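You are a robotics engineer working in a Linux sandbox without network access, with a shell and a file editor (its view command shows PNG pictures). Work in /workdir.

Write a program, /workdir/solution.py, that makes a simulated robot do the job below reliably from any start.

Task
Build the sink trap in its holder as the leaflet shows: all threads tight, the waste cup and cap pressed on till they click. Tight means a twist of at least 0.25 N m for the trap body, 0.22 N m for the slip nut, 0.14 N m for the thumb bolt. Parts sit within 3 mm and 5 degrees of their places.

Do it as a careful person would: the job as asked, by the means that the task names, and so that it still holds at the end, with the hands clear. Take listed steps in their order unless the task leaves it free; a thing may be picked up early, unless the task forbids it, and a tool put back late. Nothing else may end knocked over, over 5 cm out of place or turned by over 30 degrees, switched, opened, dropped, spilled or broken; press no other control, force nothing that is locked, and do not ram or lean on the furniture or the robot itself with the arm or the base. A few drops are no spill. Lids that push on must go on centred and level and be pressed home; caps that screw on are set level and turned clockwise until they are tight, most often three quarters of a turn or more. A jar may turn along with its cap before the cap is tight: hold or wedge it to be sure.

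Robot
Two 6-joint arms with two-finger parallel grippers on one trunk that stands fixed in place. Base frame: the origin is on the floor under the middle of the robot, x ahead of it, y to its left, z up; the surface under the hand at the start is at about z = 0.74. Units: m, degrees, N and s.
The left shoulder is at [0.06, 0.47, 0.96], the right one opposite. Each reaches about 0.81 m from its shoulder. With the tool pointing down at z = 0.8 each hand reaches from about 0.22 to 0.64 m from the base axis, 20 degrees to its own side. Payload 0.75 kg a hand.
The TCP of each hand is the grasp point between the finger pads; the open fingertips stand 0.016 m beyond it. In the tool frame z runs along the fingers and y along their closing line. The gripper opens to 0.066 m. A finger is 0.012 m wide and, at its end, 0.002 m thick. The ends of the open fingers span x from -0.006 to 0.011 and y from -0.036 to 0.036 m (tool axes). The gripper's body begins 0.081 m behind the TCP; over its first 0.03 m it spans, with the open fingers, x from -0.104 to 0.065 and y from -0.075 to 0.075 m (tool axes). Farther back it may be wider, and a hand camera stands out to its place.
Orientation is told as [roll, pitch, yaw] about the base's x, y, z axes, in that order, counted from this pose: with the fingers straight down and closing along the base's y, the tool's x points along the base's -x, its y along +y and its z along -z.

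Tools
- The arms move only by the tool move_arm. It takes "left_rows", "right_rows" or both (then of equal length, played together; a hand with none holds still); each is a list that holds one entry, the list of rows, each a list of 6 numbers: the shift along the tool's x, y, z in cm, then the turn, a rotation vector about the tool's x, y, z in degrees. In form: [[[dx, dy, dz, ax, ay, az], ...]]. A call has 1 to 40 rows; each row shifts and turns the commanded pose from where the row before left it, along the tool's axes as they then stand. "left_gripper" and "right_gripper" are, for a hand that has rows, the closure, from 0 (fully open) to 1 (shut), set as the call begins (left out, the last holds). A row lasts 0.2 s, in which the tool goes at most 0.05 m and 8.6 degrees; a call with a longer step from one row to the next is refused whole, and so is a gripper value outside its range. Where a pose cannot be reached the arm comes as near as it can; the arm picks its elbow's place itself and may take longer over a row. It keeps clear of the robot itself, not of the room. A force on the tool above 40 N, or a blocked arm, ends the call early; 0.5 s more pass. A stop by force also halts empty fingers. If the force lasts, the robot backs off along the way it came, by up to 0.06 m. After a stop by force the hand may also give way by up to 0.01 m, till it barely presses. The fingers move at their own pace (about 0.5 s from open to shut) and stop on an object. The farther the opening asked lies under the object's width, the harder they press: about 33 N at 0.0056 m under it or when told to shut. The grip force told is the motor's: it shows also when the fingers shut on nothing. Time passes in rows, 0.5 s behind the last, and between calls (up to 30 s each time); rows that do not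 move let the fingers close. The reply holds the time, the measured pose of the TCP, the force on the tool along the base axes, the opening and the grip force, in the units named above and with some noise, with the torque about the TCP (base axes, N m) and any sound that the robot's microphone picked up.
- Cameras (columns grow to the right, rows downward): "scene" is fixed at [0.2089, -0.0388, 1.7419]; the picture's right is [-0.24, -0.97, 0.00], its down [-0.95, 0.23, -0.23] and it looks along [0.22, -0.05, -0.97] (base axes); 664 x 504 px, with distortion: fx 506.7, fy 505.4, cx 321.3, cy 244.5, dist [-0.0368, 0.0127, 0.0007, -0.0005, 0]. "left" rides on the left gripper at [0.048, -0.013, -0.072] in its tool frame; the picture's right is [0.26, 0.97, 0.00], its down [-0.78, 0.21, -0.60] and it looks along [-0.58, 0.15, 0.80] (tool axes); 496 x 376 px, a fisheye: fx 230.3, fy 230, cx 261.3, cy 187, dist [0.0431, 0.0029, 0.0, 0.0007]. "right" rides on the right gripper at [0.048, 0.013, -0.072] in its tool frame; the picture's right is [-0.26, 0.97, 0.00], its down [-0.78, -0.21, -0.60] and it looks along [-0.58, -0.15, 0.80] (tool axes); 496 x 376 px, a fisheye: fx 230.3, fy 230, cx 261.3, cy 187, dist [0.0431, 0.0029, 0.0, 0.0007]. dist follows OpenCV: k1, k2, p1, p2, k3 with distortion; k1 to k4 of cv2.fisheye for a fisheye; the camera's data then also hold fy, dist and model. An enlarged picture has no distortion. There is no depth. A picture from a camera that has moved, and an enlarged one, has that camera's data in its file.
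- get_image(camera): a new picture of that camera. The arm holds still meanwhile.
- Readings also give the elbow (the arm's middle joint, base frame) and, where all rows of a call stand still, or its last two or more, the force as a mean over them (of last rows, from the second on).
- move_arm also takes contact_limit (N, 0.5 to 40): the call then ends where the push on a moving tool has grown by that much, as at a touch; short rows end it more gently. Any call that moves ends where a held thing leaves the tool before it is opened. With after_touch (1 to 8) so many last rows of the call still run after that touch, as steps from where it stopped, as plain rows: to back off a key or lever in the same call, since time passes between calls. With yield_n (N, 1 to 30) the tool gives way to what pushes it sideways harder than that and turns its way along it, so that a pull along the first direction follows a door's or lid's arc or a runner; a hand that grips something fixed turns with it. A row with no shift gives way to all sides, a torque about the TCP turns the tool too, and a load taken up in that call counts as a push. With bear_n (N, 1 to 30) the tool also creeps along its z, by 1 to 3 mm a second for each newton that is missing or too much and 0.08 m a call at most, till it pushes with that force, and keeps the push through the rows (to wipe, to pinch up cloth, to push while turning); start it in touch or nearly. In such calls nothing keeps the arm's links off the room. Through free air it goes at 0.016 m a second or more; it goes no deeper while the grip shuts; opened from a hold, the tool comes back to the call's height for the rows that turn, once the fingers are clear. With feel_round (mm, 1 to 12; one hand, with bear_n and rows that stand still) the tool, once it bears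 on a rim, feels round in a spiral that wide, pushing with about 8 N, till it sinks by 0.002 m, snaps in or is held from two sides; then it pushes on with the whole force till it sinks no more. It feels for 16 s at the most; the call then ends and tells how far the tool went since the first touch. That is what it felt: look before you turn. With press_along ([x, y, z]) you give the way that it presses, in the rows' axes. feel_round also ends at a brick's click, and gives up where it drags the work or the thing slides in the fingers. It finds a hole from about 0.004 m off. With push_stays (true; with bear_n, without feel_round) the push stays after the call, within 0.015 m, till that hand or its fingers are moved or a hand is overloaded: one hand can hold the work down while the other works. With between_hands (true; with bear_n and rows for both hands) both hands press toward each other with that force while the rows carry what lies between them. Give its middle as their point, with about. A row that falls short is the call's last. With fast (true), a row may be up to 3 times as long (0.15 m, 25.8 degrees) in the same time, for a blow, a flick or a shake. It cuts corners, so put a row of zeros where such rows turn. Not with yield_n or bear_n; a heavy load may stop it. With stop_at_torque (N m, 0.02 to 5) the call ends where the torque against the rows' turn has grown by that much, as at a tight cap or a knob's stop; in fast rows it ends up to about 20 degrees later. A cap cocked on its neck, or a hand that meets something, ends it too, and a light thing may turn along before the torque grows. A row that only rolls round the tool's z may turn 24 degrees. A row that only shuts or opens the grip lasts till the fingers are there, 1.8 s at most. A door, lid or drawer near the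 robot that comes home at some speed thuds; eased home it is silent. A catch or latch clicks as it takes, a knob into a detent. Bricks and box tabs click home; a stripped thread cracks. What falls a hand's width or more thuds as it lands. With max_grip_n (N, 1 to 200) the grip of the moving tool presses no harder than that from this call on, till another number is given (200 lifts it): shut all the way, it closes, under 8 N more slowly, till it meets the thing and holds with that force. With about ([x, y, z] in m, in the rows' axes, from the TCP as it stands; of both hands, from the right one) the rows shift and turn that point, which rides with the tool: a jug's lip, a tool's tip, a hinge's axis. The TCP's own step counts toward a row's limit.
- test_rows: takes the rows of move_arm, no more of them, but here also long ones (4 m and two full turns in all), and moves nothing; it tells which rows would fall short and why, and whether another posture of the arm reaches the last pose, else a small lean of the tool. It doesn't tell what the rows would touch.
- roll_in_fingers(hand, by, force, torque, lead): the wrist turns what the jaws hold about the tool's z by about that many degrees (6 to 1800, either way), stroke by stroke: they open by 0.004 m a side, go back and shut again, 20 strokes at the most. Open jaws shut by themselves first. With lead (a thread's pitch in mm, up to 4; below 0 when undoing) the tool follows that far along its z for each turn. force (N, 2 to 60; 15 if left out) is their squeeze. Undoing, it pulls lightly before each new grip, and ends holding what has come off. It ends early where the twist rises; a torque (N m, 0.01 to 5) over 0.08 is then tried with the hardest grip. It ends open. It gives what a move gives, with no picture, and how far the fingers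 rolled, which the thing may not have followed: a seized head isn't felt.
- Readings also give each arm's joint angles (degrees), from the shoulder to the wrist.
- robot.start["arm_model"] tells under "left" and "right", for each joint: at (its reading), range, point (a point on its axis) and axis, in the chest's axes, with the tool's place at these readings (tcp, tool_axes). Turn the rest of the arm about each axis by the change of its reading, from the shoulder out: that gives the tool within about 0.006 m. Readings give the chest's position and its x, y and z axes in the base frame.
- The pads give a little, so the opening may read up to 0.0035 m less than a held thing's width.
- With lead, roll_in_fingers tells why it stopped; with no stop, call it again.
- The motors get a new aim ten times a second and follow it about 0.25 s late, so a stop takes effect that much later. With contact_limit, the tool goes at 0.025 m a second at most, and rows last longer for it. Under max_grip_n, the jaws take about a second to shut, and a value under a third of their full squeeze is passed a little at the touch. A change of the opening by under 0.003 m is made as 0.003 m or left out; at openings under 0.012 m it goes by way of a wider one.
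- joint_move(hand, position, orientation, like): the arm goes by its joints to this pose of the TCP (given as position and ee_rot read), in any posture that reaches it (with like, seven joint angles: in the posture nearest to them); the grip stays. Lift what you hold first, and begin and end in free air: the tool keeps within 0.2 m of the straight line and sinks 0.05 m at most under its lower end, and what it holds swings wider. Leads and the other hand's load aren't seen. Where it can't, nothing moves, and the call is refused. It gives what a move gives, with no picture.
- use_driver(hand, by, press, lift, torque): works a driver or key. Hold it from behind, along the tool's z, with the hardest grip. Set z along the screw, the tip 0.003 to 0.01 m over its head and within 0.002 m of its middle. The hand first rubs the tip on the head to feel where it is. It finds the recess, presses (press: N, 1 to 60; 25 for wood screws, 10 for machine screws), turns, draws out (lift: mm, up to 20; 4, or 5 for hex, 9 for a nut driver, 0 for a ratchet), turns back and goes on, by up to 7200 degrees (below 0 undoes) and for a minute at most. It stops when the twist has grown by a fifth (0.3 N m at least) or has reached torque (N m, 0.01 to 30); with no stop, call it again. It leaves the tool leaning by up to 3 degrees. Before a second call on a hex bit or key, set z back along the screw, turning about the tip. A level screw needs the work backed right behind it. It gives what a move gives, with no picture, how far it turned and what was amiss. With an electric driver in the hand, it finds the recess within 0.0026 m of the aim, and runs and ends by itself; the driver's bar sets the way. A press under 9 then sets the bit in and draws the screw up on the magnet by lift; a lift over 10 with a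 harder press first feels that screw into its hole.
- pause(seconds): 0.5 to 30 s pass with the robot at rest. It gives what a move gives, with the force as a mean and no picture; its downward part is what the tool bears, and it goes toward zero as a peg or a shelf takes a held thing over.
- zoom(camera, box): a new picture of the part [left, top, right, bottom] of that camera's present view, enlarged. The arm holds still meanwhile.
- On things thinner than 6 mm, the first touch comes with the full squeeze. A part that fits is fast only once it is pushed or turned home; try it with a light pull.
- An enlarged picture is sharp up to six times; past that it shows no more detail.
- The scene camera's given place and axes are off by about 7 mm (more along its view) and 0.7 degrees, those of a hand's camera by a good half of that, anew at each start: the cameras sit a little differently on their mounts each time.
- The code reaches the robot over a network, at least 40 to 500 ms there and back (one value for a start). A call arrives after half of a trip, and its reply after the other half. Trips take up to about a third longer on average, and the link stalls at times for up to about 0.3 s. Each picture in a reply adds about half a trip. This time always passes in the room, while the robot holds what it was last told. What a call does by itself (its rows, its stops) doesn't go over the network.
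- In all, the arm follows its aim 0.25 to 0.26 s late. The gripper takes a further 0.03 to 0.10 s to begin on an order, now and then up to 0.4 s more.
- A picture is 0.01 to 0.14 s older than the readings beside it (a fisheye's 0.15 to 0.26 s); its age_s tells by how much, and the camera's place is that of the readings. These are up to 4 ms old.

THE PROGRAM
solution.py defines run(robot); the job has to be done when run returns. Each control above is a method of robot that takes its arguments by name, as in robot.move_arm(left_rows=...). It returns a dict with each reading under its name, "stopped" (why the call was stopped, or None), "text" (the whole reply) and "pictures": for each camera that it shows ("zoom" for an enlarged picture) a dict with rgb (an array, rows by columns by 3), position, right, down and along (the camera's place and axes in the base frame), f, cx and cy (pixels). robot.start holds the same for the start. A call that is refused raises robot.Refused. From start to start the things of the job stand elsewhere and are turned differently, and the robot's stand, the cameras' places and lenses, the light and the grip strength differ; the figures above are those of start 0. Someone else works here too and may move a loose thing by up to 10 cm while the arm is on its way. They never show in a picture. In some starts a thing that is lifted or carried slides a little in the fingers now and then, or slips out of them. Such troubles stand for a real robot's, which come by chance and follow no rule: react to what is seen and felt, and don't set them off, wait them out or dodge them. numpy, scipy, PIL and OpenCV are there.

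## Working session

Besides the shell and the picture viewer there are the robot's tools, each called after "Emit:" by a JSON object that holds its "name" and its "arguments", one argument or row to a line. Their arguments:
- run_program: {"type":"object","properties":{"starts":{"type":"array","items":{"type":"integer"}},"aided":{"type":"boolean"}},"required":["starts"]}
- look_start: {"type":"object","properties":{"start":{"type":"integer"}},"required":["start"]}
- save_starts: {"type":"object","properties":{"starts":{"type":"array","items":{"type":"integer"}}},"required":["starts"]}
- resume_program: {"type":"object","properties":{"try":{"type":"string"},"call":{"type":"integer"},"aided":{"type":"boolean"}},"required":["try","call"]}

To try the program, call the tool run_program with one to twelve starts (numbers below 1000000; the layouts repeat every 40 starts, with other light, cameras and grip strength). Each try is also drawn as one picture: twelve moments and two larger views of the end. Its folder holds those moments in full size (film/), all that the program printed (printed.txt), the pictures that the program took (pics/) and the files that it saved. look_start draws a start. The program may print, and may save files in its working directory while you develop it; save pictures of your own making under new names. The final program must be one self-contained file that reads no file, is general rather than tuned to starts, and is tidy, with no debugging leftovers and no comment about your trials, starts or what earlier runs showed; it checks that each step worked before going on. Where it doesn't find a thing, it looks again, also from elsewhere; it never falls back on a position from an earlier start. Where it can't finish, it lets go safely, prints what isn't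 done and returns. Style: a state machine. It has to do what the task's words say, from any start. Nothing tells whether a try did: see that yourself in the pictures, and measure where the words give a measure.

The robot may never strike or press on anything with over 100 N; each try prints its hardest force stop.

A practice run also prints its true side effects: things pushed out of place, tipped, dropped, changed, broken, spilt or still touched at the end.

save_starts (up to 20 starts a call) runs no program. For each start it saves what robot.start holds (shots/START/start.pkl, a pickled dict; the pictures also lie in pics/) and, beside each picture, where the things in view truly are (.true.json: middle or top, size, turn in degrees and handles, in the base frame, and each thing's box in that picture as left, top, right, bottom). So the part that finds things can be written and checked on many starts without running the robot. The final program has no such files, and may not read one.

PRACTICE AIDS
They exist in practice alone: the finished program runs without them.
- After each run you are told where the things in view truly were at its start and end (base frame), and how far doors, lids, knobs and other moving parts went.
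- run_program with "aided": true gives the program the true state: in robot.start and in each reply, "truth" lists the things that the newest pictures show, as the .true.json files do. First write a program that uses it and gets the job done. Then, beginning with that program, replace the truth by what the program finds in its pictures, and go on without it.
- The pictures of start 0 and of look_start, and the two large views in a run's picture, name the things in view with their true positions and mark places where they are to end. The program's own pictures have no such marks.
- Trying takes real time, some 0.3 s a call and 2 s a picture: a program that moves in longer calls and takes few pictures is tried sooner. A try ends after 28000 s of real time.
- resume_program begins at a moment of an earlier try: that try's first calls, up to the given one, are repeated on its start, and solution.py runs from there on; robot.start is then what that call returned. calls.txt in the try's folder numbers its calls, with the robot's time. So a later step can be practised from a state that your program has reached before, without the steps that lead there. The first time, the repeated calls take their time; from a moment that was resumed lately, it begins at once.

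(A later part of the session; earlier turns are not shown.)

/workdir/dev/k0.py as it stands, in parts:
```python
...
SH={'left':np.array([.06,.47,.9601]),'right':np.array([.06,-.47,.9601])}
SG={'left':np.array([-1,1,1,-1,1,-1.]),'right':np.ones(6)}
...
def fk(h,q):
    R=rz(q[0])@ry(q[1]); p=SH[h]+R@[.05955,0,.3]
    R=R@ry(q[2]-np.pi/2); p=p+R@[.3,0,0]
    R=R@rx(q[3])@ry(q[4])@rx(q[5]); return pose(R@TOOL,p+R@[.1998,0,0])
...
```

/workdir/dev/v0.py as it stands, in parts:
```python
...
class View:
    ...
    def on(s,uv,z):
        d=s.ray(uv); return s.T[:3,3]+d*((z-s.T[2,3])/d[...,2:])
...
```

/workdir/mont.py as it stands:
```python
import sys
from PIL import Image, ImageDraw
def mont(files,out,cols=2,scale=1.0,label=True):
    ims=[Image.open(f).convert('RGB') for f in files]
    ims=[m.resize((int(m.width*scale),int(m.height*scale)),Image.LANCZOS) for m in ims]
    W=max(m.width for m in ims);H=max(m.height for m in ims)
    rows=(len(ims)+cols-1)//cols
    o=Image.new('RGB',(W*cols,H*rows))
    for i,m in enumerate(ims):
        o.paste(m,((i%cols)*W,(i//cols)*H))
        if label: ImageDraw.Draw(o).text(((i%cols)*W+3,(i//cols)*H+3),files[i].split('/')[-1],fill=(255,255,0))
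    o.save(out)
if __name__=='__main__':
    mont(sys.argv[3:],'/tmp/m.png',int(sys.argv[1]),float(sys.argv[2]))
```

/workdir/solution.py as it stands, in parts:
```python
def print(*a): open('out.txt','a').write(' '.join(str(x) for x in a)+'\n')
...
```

```bash
cd /workdir
python3 - <<'E'
import pickle,numpy as np,json,glob
T=pickle.load(open('T.pkl','rb'))
for s in range(40):
    h=np.array(T[s]['trap holder']['centre']); l=T[s].get('sink trap leaflet')
    dl,dr=[np.hypot(h[0]-.06,h[1]-y) for y in(.47,-.47)]
    f=lambda n:(lambda t:f"{np.round((np.array(t['centre'])-h)[:2]*1e3).astype(int)} y{t['yaw']:.0f} t{t['tilt']}")(T[s][n]) if n in T[s] else '-'
    print(s,h[:2],f'{dl:.2f} {dr:.2f}','leaf',f('sink trap leaflet'),'body',f('trap body'),'bolt',f('thumb bolt'),'tube',f('dip tube'))
E
ls shots/0 shots/0/pics
```

```text
0 [ 0.503 -0.115] 0.73 0.57 leaf - body [ 23 217] y51 t90 bolt [-185  275] y129 t90 tube [-159   34] y86 t0
1 [ 0.503 -0.015] 0.66 0.64 leaf - body [ 21 220] y43 t90 bolt [-146 -172] y112 t90 tube [-64 211] y-115 t0
2 [ 0.553 -0.015] 0.69 0.67 leaf - body [ 35 220] y-90 t0 bolt [-172 -143] y16 t90 tube [-157  206] y28 t0
3 [ 0.503 -0.065] 0.69 0.60 leaf - body [ 35 220] y-90 t0 bolt [-119  271] y74 t113 tube [-62 236] y176 t0
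4 [ 0.503 -0.015] 0.66 0.64 leaf - body [ 35 220] y-90 t0 bolt [-101  -13] y80 t90 tube [-165  199] y-66 t0
5 [ 0.503 -0.015] 0.66 0.64 leaf - body [125 278] y17 t109 bolt [-72 280] y29 t91 tube [-44 221] y100 t0
6 [ 0.453 -0.065] 0.66 0.56 leaf [234  71] y-86 t0 body [ 43 247] y-30 t90 bolt [-164 -269] y-18 t89 tube [-81 220] y-94 t0
7 [ 0.453 -0.115] 0.70 0.53 leaf [248 -15] y-83 t0 body [ 37 254] y77 t90 bolt [-157  125] y2 t90 tube [-52 202] y-88 t0
8 [0.453 0.035] 0.59 0.64 leaf - body [ 35 220] y-90 t0 bolt [-167 -125] y-141 t90 tube [-62 262] y-128 t0
9 [ 0.453 -0.065] 0.66 0.56 leaf [238 -43] y-94 t0 body [ 37 253] y67 t90 bolt [-168  -43] y4 t90 tube [-150   39] y100 t0
10 [ 0.453 -0.065] 0.66 0.56 leaf [233  75] y-89 t0 body [ 22 220] y-58 t90 bolt [-114  199] y89 t90 tube [-171  -37] y-84 t0
11 [0.503 0.035] 0.62 0.67 leaf - body [ 27 246] y1 t90 bolt [ -46 -218] y46 t90 tube [-156   86] y69 t0
12 [ 0.453 -0.015] 0.62 0.60 leaf [251  31] y-85 t0 body [ 18 231] y-82 t90 bolt [-106 -181] y148 t90 tube [-143  174] y-108 t0
13 [ 0.503 -0.015] 0.66 0.64 leaf [221 -63] y-91 t0 body [ 57 267] y91 t90 bolt [-177 -211] y159 t122 tube [-136 -124] y180 t0
14 [ 0.503 -0.115] 0.73 0.57 leaf - body [ 59 252] y127 t90 bolt [-68 268] y36 t89 tube [-146  332] y179 t90
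15 [ 0.453 -0.065] 0.66 0.56 leaf - body [ 37 248] y-140 t90 bolt [-175 -142] y-53 t89 tube [-78 234] y75 t0
16 [ 0.503 -0.065] 0.69 0.60 leaf [252 -26] y-94 t0 body [ 81 267] y43 t90 bolt [-143  -77] y52 t90 tube [-124  256] y76 t0
17 [ 0.453 -0.065] 0.66 0.56 leaf [241 100] y-87 t0 body [ 68 260] y78 t90 bolt [-139   59] y41 t90 tube [-160    7] y-105 t0
18 [ 0.503 -0.015] 0.66 0.64 leaf [267 -32] y-84 t0 body [ 46 280] y74 t80 bolt [-185 -114] y98 t92 tube [-101  333] y-178 t90
19 [ 0.503 -0.115] 0.73 0.57 leaf - body [ 22 245] y-135 t90 bolt [-190  -40] y-110 t91 tube [-117  335] y-92 t90
20 [ 0.453 -0.065] 0.66 0.56 leaf [223 -10] y-90 t0 body [ 48 255] y-178 t90 bolt [-103  132] y-13 t90 tube [-147  -15] y-144 t0
21 [ 0.503 -0.015] 0.66 0.64 leaf - body [ 44 230] y8 t90 bolt [-151  179] y8 t90 tube [-136  258] y51 t0
22 [ 0.453 -0.065] 0.66 0.56 leaf [248  40] y-98 t0 body [ 51 282] y133 t108 bolt [-116   -5] y103 t90 tube [-114  196] y-160 t0
23 [ 0.503 -0.115] 0.73 0.57 leaf [244 -27] y-95 t0 body [ 38 270] y55 t90 bolt [-179 -188] y-157 t114 tube [-135  123] y0 t0
24 [ 0.503 -0.015] 0.66 0.64 leaf [220   0] y-90 t0 body [118 254] y177 t90 bolt [-115 -150] y56 t90 tube [-52 242] y-100 t0
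25 [ 0.503 -0.115] 0.73 0.57 leaf - body [ 41 281] y119 t113 bolt [-152 -135] y-93 t90 tube [-18 332] y1 t90
26 [0.553 0.035] 0.66 0.71 leaf - body [ 35 220] y-90 t0 bolt [ -38 -239] y3 t90 tube [-131    6] y12 t0
27 [ 0.453 -0.165] 0.75 0.50 leaf [247 -24] y-83 t0 body [ 28 229] y86 t90 bolt [-105 -292] y-65 t90 tube [-57 220] y-179 t0
28 [ 0.503 -0.015] 0.66 0.64 leaf - body [  9 221] y-169 t90 bolt [ -17 -209] y31 t90 tube [-148  264] y-107 t0
29 [ 0.503 -0.015] 0.66 0.64 leaf - body [ 38 253] y-154 t90 bolt [-137  168] y60 t90 tube [-157  235] y-122 t0
30 [ 0.503 -0.015] 0.66 0.64 leaf - body [157 253] y126 t90 bolt [   1 -288] y-78 t90 tube [-60 210] y-72 t0
31 [ 0.553 -0.115] 0.77 0.61 leaf - body [ 41 279] y90 t79 bolt [ -38 -256] y23 t91 tube [-150  239] y-16 t0
32 [ 0.503 -0.065] 0.69 0.60 leaf - body [ 35 220] y-90 t0 bolt [-112 -245] y-44 t90 tube [-135  202] y-40 t0
33 [ 0.503 -0.015] 0.66 0.64 leaf - body [ 62 167] y-167 t90 bolt [-168  194] y32 t90 tube [-152  138] y-146 t0
34 [ 0.453 -0.015] 0.62 0.60 leaf [266 -33] y-88 t0 body [ 15 205] y12 t90 bolt [-104  181] y-148 t90 tube [-169    2] y28 t0
35 [ 0.453 -0.065] 0.66 0.56 leaf [255 -36] y-91 t0 body [ 46 296] y75 t99 bolt [-161 -227] y142 t90 tube [-106  185] y-22 t0
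36 [ 0.503 -0.115] 0.73 0.57 leaf [250 -58] y-85 t0 body [ 35 220] y-90 t0 bolt [-105  -31] y99 t90 tube [-156   48] y145 t0
37 [ 0.503 -0.015] 0.66 0.64 leaf - body [ 66 224] y145 t90 bolt [-171 -161] y-158 t90 tube [-92 259] y-139 t0
38 [ 0.453 -0.015] 0.62 0.60 leaf [240 114] y-85 t0 body [ 26 230] y-159 t90 bolt [-198 -324] y-112 t90 tube [-61 224] y170 t0
39 [ 0.503 -0.115] 0.73 0.57 leaf [260  22] y-87 t0 body [ 26 214] y90 t90 bolt [-222  182] y-10 t90 tube [-106  259] y107 t0
shots/0:
pics
start.pkl

shots/0/pics:
000_left.json
000_left.png
000_left.true.json
000_right.json
000_right.png
000_right.true.json
000_scene.json
000_scene.png
000_scene.true.json
```

```bash
cd /workdir; python3 mont.py 3 1 shots/7/pics/*scene.png shots/8/pics/*scene.png shots/18/pics/*scene.png shots/21/pics/*scene.png shots/22/pics/*scene.png shots/31/pics/*scene.png
```

```text
(no output)
```

View /tmp/m.png

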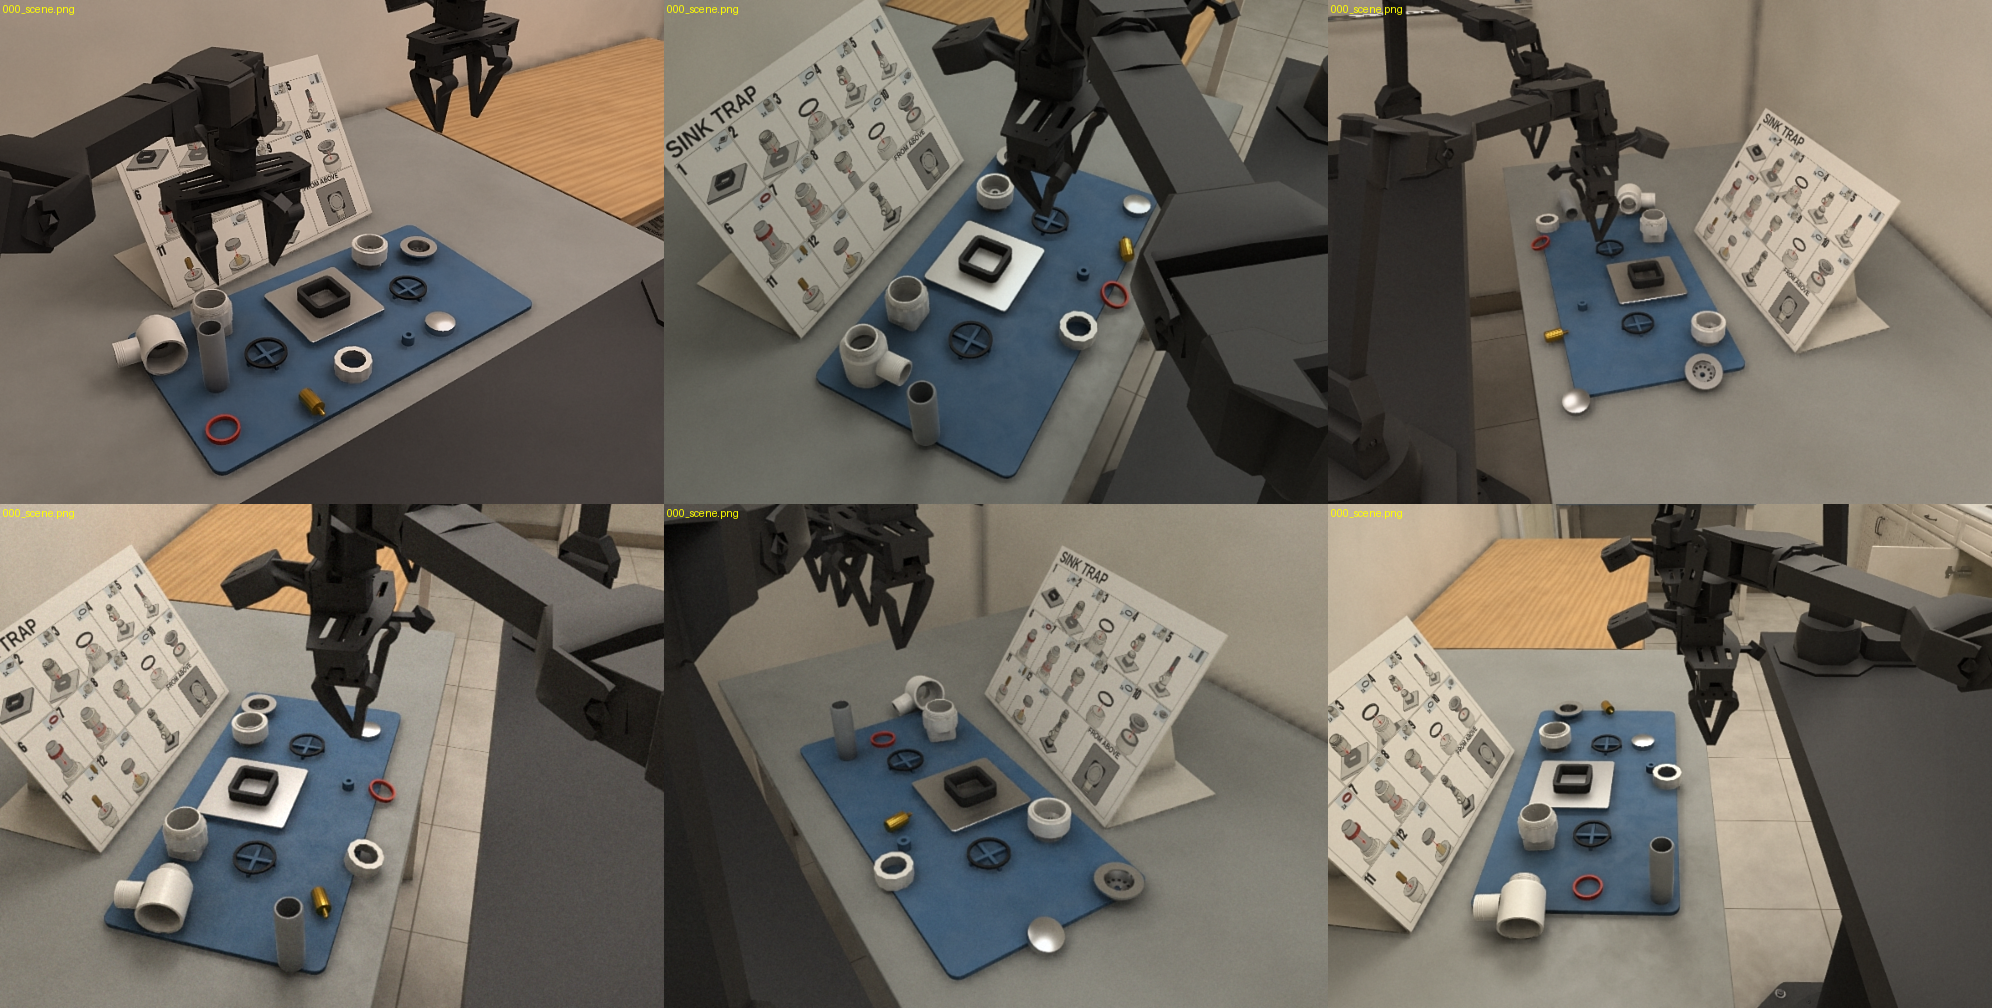

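```bash
cd /workdir/dev; python3 - <<'E'
from v2 import *
np.set_printoptions(precision=3,suppress=True,linewidth=200)
S={s:pickle.load(open(f'../shots/{s}/start.pkl','rb')) for s in range(40)}
for s in range(40):
    p=S[s]['pictures']['scene']; print(s,np.round(p['position'],2),round(p['f']),np.round(S[s]['left_position'],2),np.round(S[s]['right_position'],2),S[s]['chest position'],end=' | ' if s%2==0 else '\n')
V={s:View(S[s]['pictures']['scene']) for s in S}
def und(s,uv):
    p=S[s]['pictures']['scene']; K=np.array([[p['f'],0,p['cx']],[0,p['fy'],p['cy']],[0,0,1]]); x=cv2.undistortPoints(np.array([[uv]],float),K,np.array(p['dist']))[0,0]; return V[s].c+V[s].f*x
for z in (.8,.83,.86):
  print(z,[V[s].on(und(s,uv),z)[:2] for s,uv in ((31,(417,131)),(31,(657,496)),(21,(505,96)),(21,(462,503)),(0,(60,432)),(0,(638,303)),(7,(620,275)),(7,(245,500)),(18,(145,290)),(18,(160,500)))])
print('table front',[V[s].on(und(s,uv),.74)[:2] for s,uv in ((31,(372,150)),(31,(405,500)),(21,(455,130)),(21,(375,500)),(18,(178,170)),(18,(220,500)),(22,(55,180)),(22,(212,500)))])
for s,b,t in((18,[(367,230),(470,351)],[(438,109),(571,202)]),(22,[(321,191),(442,323)],[(398,42),(563,131)]),(8,[(138,338),(300,160)],[(222,0)])):
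    B=[V[s].on(und(s,uv),.742) for uv in b]; Tt=[V[s].on(und(s,uv),1.005) for uv in t]; print(s,B,Tt)
E
```

```text
0 [ 0.21 -0.04  1.74] 507 [0.35 0.04 0.96] [ 0.4  -0.32  1.06] [-0.0, -0.0, 0.9601] | 1 [ 0.2  -0.23  1.68] 580 [0.33 0.13 1.06] [ 0.33 -0.14  1.05] [0.0001, -0.0001, 0.9601]
2 [ 0.28 -0.01  1.75] 564 [0.31 0.16 1.08] [ 0.33 -0.14  1.03] [-0.0001, 0.0001, 0.9601] | 3 [0.26 0.22 1.66] 508 [0.34 0.1  1.02] [ 0.39 -0.22  0.99] [0.0001, -0.0001, 0.9599]
4 [-0.05  0.1   2.01] 663 [0.33 0.14 1.03] [ 0.31 -0.17  1.08] [-0.0, -0.0, 0.96] | 5 [ 0.25 -0.2   1.69] 573 [0.36 0.21 1.  ] [ 0.33 -0.13  1.  ] [-0.0, 0.0, 0.96]
6 [ 0.18 -0.03  1.7 ] 608 [0.33 0.13 1.03] [ 0.38 -0.17  0.99] [-0.0001, -0.0, 0.9599] | 7 [-0.15  0.31  1.34] 642 [0.35 0.06 0.96] [ 0.35 -0.23  1.06] [-0.0001, 0.0001, 0.9602]
8 [0.16 0.6  1.48] 663 [0.32 0.15 1.06] [ 0.28 -0.06  1.08] [0.0, 0.0, 0.9599] | 9 [ 0.19 -0.08  1.76] 577 [0.35 0.07 1.03] [ 0.37 -0.2   1.03] [-0.0002, 0.0001, 0.9601]
10 [ 0.02 -0.16  1.69] 562 [0.34 0.08 1.  ] [ 0.39 -0.29  1.09] [-0.0002, -0.0001, 0.9601] | 11 [0.08 0.16 2.03] 663 [0.36 0.22 1.02] [ 0.28 -0.09  1.08] [-0.0, -0.0, 0.9599]
12 [0.18 0.18 1.7 ] 508 [0.28 0.08 1.07] [ 0.38 -0.17  0.99] [-0.0, -0.0001, 0.96] | 13 [0.19 0.19 1.75] 651 [0.4  0.13 0.96] [ 0.32 -0.15  1.02] [-0.0001, 0.0001, 0.96]
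14 [ 0.21 -0.32  1.76] 561 [0.35 0.05 0.96] [ 0.3  -0.18  1.07] [-0.0, 0.0001, 0.96] | 15 [ 0.2  -0.04  1.74] 660 [0.27 0.11 1.06] [ 0.32 -0.16  1.03] [-0.0001, 0.0001, 0.96]
16 [ 0.04 -0.18  2.05] 663 [0.39 0.16 0.96] [ 0.4  -0.21  1.  ] [0.0001, -0.0, 0.9598] | 17 [ 0.16 -0.06  1.74] 542 [0.35 0.06 1.  ] [ 0.34 -0.24  1.04] [-0.0001, -0.0001, 0.96]
18 [ 0.25 -1.01  1.49] 663 [0.33 0.13 1.  ] [ 0.39 -0.16  0.98] [0.0002, -0.0001, 0.9602] | 19 [ 0.23 -0.05  1.77] 598 [0.29 0.05 1.06] [ 0.34 -0.24  1.04] [0.0, -0.0001, 0.96]
20 [ 0.02 -0.18  1.7 ] 588 [0.34 0.1  1.03] [ 0.39 -0.24  0.99] [-0.0001, -0.0001, 0.96] | 21 [0.21 0.66 1.39] 663 [0.32 0.16 1.06] [ 0.32 -0.16  1.07] [0.0001, 0.0001, 0.9599]
22 [ 0.08 -0.73  1.34] 650 [0.34 0.09 1.04] [ 0.31 -0.17  1.09] [-0.0001, 0.0001, 0.96] | 23 [ 0.08 -0.25  2.07] 663 [0.35 0.04 1.01] [ 0.35 -0.23  0.99] [-0.0001, -0.0, 0.96]
24 [ 0.24 -0.15  1.74] 613 [0.31 0.17 1.07] [ 0.33 -0.13  1.  ] [-0.0001, 0.0001, 0.96] | 25 [0.22 0.05 1.78] 597 [0.34 0.1  1.03] [ 0.34 -0.25  1.07] [-0.0, 0.0001, 0.9601]
26 [ 0.13 -0.31  2.06] 663 [0.32 0.15 1.01] [ 0.33 -0.12  1.01] [-0.0001, -0.0, 0.9598] | 27 [ 0.11 -0.3   1.66] 634 [0.35 0.04 0.96] [ 0.41 -0.37  1.04] [0.0001, 0.0001, 0.9599]
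28 [ 0.04 -0.15  2.06] 663 [0.32 0.15 1.02] [ 0.27 -0.1   1.07] [-0.0, 0.0001, 0.9599] | 29 [0.23 0.08 1.75] 530 [0.37 0.2  1.02] [ 0.37 -0.19  0.98] [0.0, 0.0, 0.96]
30 [ 0.24 -0.28  1.7 ] 486 [0.32 0.15 1.01] [ 0.32 -0.16  1.05] [-0.0001, 0.0001, 0.96] | 31 [0.4  0.64 1.33] 566 [0.35 0.06 0.99] [ 0.38 -0.18  1.01] [0.0001, 0.0001, 0.9599]
32 [0.25 0.09 1.71] 475 [0.27 0.1  1.06] [ 0.34 -0.24  1.01] [0.0001, 0.0001, 0.96] | 33 [0.22 0.14 1.71] 457 [0.37 0.2  1.  ] [ 0.33 -0.13  0.99] [0.0002, -0.0001, 0.9602]
34 [ 0.23 -0.07  1.74] 511 [0.33 0.12 1.05] [ 0.37 -0.2   1.05] [-0.0, 0.0, 0.9601] | 35 [0.18 0.28 1.69] 582 [0.28 0.08 1.06] [ 0.36 -0.2   1.01] [0.0001, 0.0001, 0.9601]
36 [ 0.12 -0.28  1.69] 600 [0.35 0.02 0.96] [ 0.44 -0.4   1.01] [-0.0003, 0.0, 0.9602] | 37 [-0.04 -0.12  2.03] 663 [0.37 0.19 1.  ] [ 0.28 -0.08  1.04] [-0.0001, -0.0002, 0.9599]
38 [ 0.05 -0.23  2.04] 663 [0.34 0.11 1.02] [ 0.33 -0.13  1.  ] [0.0, -0.0, 0.9599] | 39 [ 0.08 -0.46  2.04] 663 [0.28 0.06 1.04] [ 0.37 -0.19  1.02] [-0.0002, -0.0001, 0.96]
0.8 [array([ 0.202, -0.704]), array([0.068, 0.294]), array([ 0.157, -0.67 ]), array([0.165, 0.284]), array([0.2  , 0.441]), array([ 0.173, -0.644]), array([ 0.186, -0.444]), array([0.183, 0.162]), array([ 0.175, -0.026]), array([ 0.185, -0.471])]
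0.83 [array([ 0.214, -0.628]), array([0.088, 0.314]), array([ 0.159, -0.603]), array([0.167, 0.303]), array([0.2  , 0.426]), array([ 0.174, -0.625]), array([ 0.167, -0.401]), array([0.164, 0.171]), array([ 0.179, -0.069]), array([ 0.188, -0.494])]
0.86 [array([ 0.225, -0.551]), array([0.107, 0.334]), array([ 0.162, -0.535]), array([0.169, 0.323]), array([0.2 , 0.41]), array([ 0.175, -0.606]), array([ 0.148, -0.359]), array([0.146, 0.179]), array([ 0.182, -0.112]), array([ 0.191, -0.518])]
table front [array([ 0.311, -0.721]), array([0.32 , 0.265]), array([ 0.247, -0.608]), array([0.252, 0.265]), array([0.26 , 0.573]), array([ 0.256, -0.443]), array([0.227, 0.51 ]), array([ 0.201, -0.314])]
18 [array([0.644, 0.168, 0.742]), array([ 0.698, -0.251,  0.742])] [array([0.787, 0.176, 1.005]), array([ 0.836, -0.239,  1.005])]
22 [array([0.647, 0.192, 0.742]), array([ 0.591, -0.223,  0.742])] [array([0.798, 0.179, 1.005]), array([ 0.741, -0.24 ,  1.005])]
8 [array([0.623, 0.266, 0.742]), array([ 0.618, -0.163,  0.742])] [array([ 0.745, -0.161,  1.005])]
```

```bash
cd /workdir
ls runs/029_start4/film runs/029_start4/pics | tail -40 | tr '\n' ' '; python3 mont.py 3 1 runs/029_start4/d707.png runs/029_start4/d781.png runs/029_start4/d803.png runs/029_start4/d810.png runs/029_start4/d825.png runs/029_start4/d828.png
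```

```text
runs/029_start4/film: 00_1158s.png 01_1220s.png 02_1220s.png 03_1285s.png 04_1353s.png 05_1425s.png 06_1425s.png 07_1504s.png 08_1583s.png 09_1667s.png 10_1667s.png 11_1685s.png  runs/029_start4/pics: 781_zoom.json 781_zoom.png 786_zoom.json 786_zoom.png 862_zoom.json 862_zoom.png 865_zoom.json 865_zoom.png 867_zoom.json 867_zoom.png 881_zoom.json 881_zoom.png 884_zoom.json 884_zoom.png 891_zoom.json 891_zoom.png 907_zoom.json 907_zoom.png 910_zoom.json 910_zoom.png 
```

View /tmp/m.png

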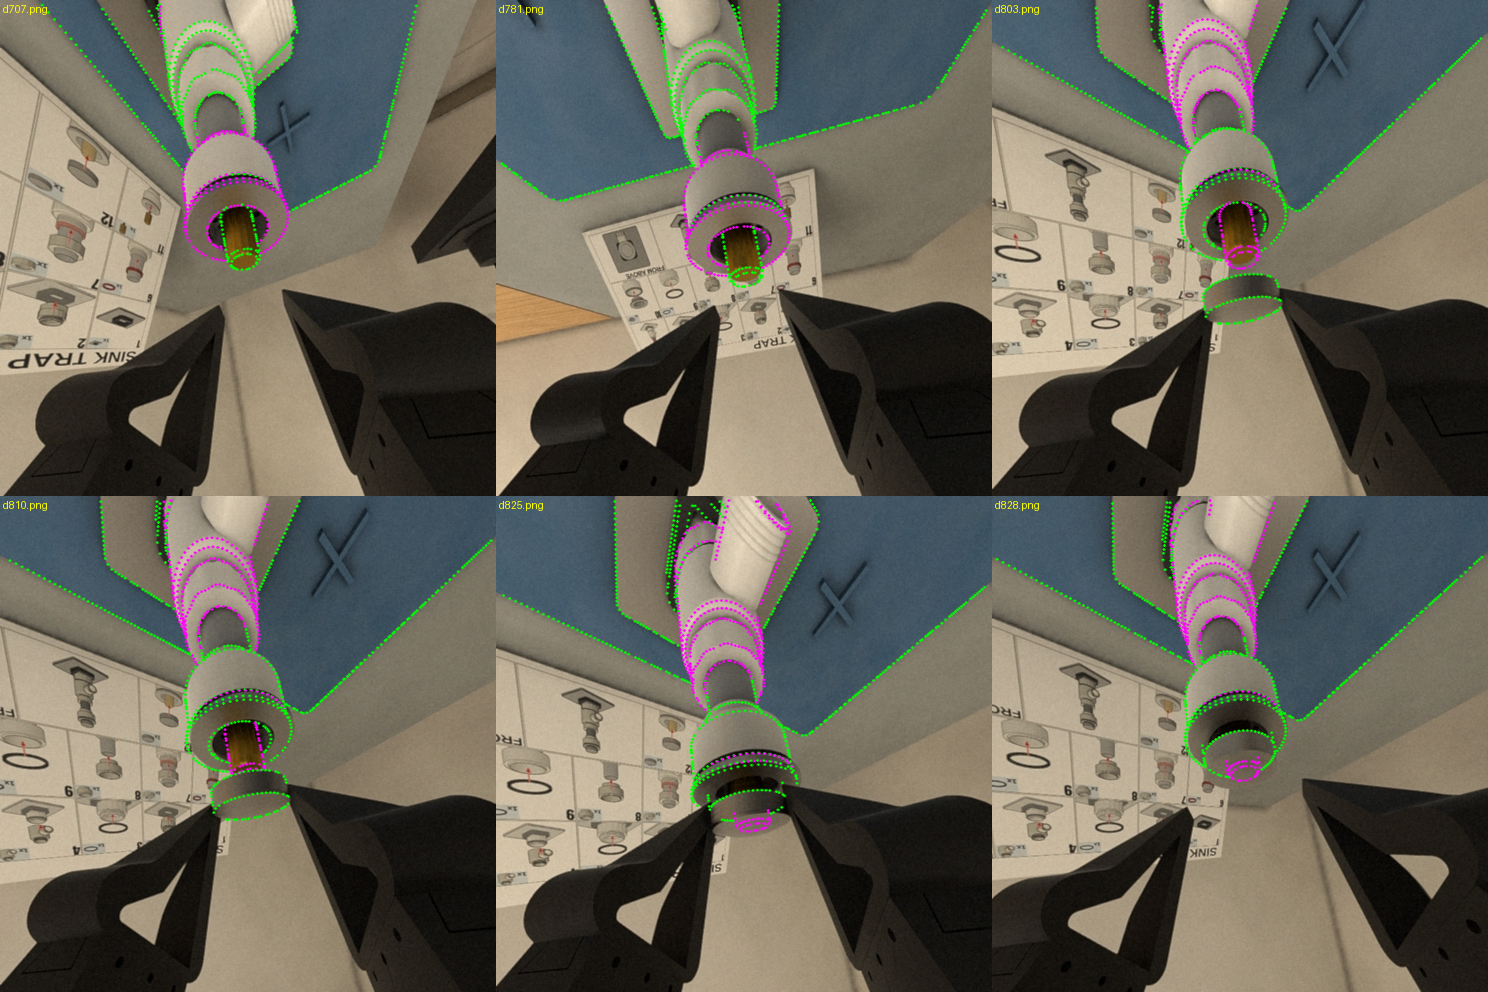

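View /workdir/runs/029_start4/film.png

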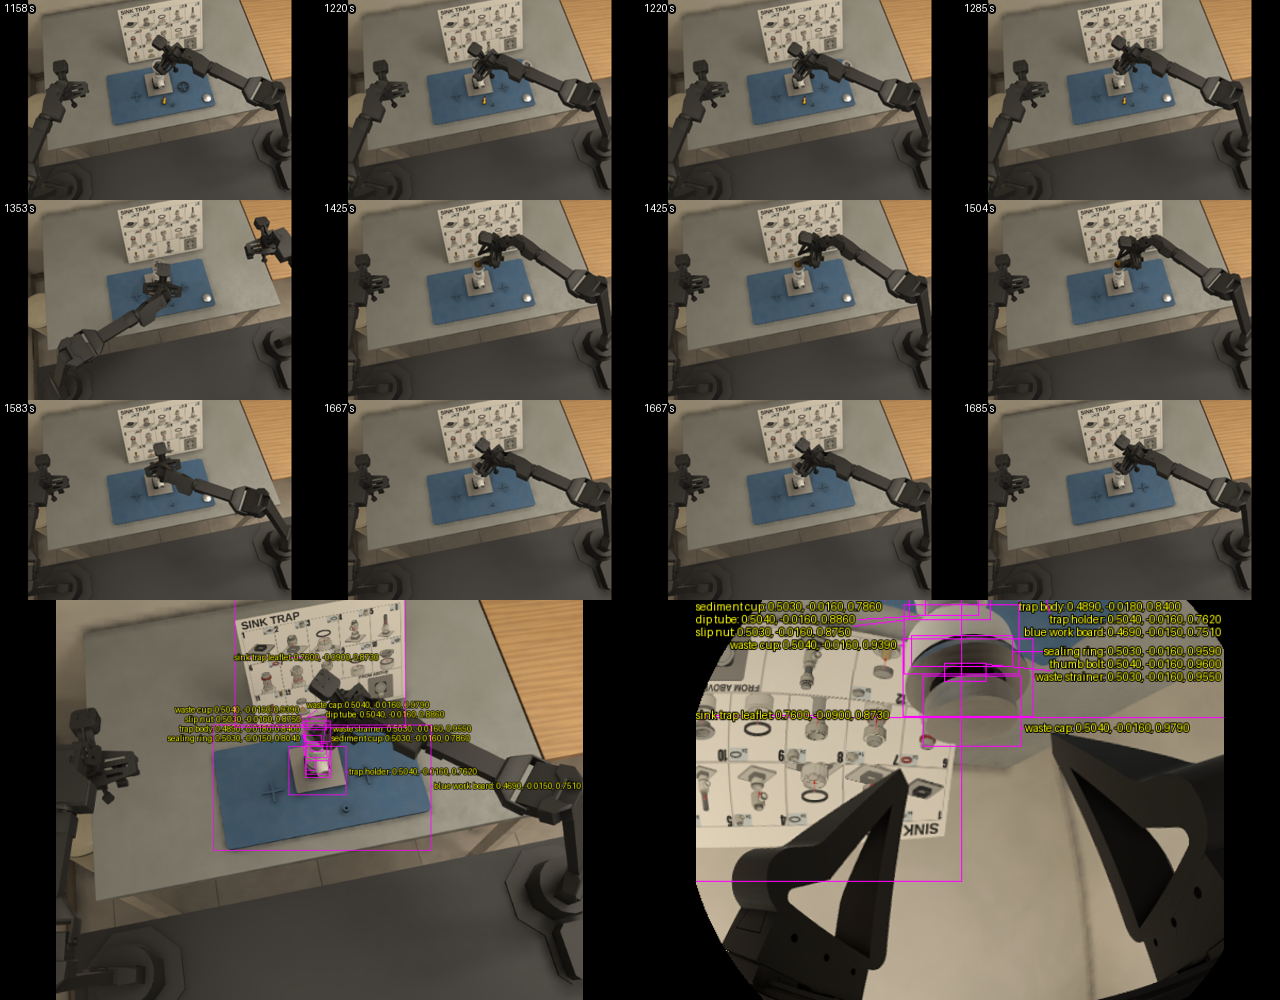

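```bash
cd /workdir/dev; python3 - <<'E'
from v2 import *
np.set_printoptions(precision=4,suppress=True,linewidth=200)
mx=0
for s in range(40):
    S=pickle.load(open(f'../shots/{s}/start.pkl','rb'))
    for h in SH:
        q=D(np.delete(S[h+'_joint angles'],2))*SG[h]; e=np.linalg.norm(fk(h,q)[:3,3]-S[h+'_position']); mx=max(mx,e)
print(mx); print(S['arm_model']['left']); print({k:v for k,v in S['pictures']['left'].items() if k!='rgb'})
E
grep -h "shut\|joint_move" ../runs/020_start4/calls.txt | head -3
```

```text
0.0008894165935769802
{'at': [61.22, 22.21, 0.0, 62.62, 0.06, 96.09, 61.15], 'range': [[-175.0, 175.0], [-104.0, 70.0], [0.0, 0.0], [2.0, 178.0], [-175.0, 175.0], [-105.0, 126.0], [-175.0, 175.0]], 'point': [[0.06, 0.47, -0.048], [0.06, 0.47, 0.0], [0.06, 0.47, 0.0], [0.1411, 0.3223, 0.2552], [0.237, 0.1477, 0.2733], [0.285, 0.0604, 0.2823], [0.2841, 0.0618, 0.1776]], 'axis': [[0.0, 0.0, -1.0], [0.8765, 0.4815, 0.0], [0.0, 0.0, 0.0], [0.8765, 0.4815, 0.0], [-0.4795, 0.8729, -0.0902], [0.8765, 0.4814, -0.001], [0.0085, -0.0135, 0.9999]], 'slides': [False, False, False, False, False, False, False], 'tcp': [0.2834, 0.0631, 0.0826], 'tool_axes': [[-1.0, 0.0005, 0.0077], [0.0006, 0.9999, 0.0135], [-0.0077, 0.0135, -0.9999]]}
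{'position': array([0.235 , 0.0501, 1.1141]), 'right': array([-0.2556,  0.9666,  0.0164]), 'down': array([0.7814, 0.1966, 0.5923]), 'along': array([ 0.5693,  0.1642, -0.8056]), 'f': 230.3, 'cx': 261.3, 'cy': 187.0, 'fy': 230.0, 'dist': array([0.0431, 0.0029, 0.    , 0.0007]), 'model': 'fisheye', 'age_s': 0.18}
1 1.8 s joint_move
2 3.6 s joint_move
```

```bash
cd /workdir; ls; ls dev; wc -l dev/*.py; cat build.py
```

```text
T.pkl
build.py
dev
last.sh
mont.py
pics
runs
shots
solution.py
start0
tab.py
tab2.py
T004.npy
arm.py
ba.py
k0.py
ops.py
plot.py
t1.py
t10.py
t11.py
t12.py
t13.py
t14.py
t2.py
t3.py
t4.py
t5.py
t6.py
t7.py
t8.py
t9.py
v0.py
v1.py
v2.py
x0.py
x1.py
x10.py
x11.py
x12.py
x13.py
x14.py
x15.py
x16.py
x17.py
x18.py
x19.py
x2.py
x3.py
x4.py
x5.py
x6.py
x7.py
x8.py
x9.py
  135 dev/arm.py
   50 dev/ba.py
   64 dev/k0.py
   97 dev/ops.py
   15 dev/plot.py
   29 dev/t1.py
   13 dev/t10.py
   43 dev/t11.py
    7 dev/t12.py
    8 dev/t13.py
   14 dev/t14.py
   38 dev/t2.py
   23 dev/t3.py
   29 dev/t4.py
   12 dev/t5.py
   12 dev/t6.py
    6 dev/t7.py
   20 dev/t8.py
   11 dev/t9.py
   22 dev/v0.py
  120 dev/v1.py
   40 dev/v2.py
   21 dev/x0.py
   21 dev/x1.py
   14 dev/x10.py
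   22 dev/x11.py
   15 dev/x12.py
   18 dev/x13.py
   15 dev/x14.py
   15 dev/x15.py
    7 dev/x16.py
   17 dev/x17.py
   40 dev/x18.py
   25 dev/x19.py
   16 dev/x2.py
   16 dev/x3.py
   10 dev/x4.py
   19 dev/x5.py
   21 dev/x6.py
   25 dev/x7.py
   13 dev/x8.py
   18 dev/x9.py
 1176 total
import sys,re
out='''def print(*a): open('out.txt','a').write(' '.join(str(x) for x in a)+'\\n')
'''
for f in ['k0','v0','v1','v2','arm']+sys.argv[1:]:
    out+=re.sub(r'^from (k0|v0|v1|v2|arm|ops) import \*\n','',open(f'/workdir/dev/{f}.py').read(),flags=re.M)+'\n'
open('/workdir/solution.py','w').write(out)
```

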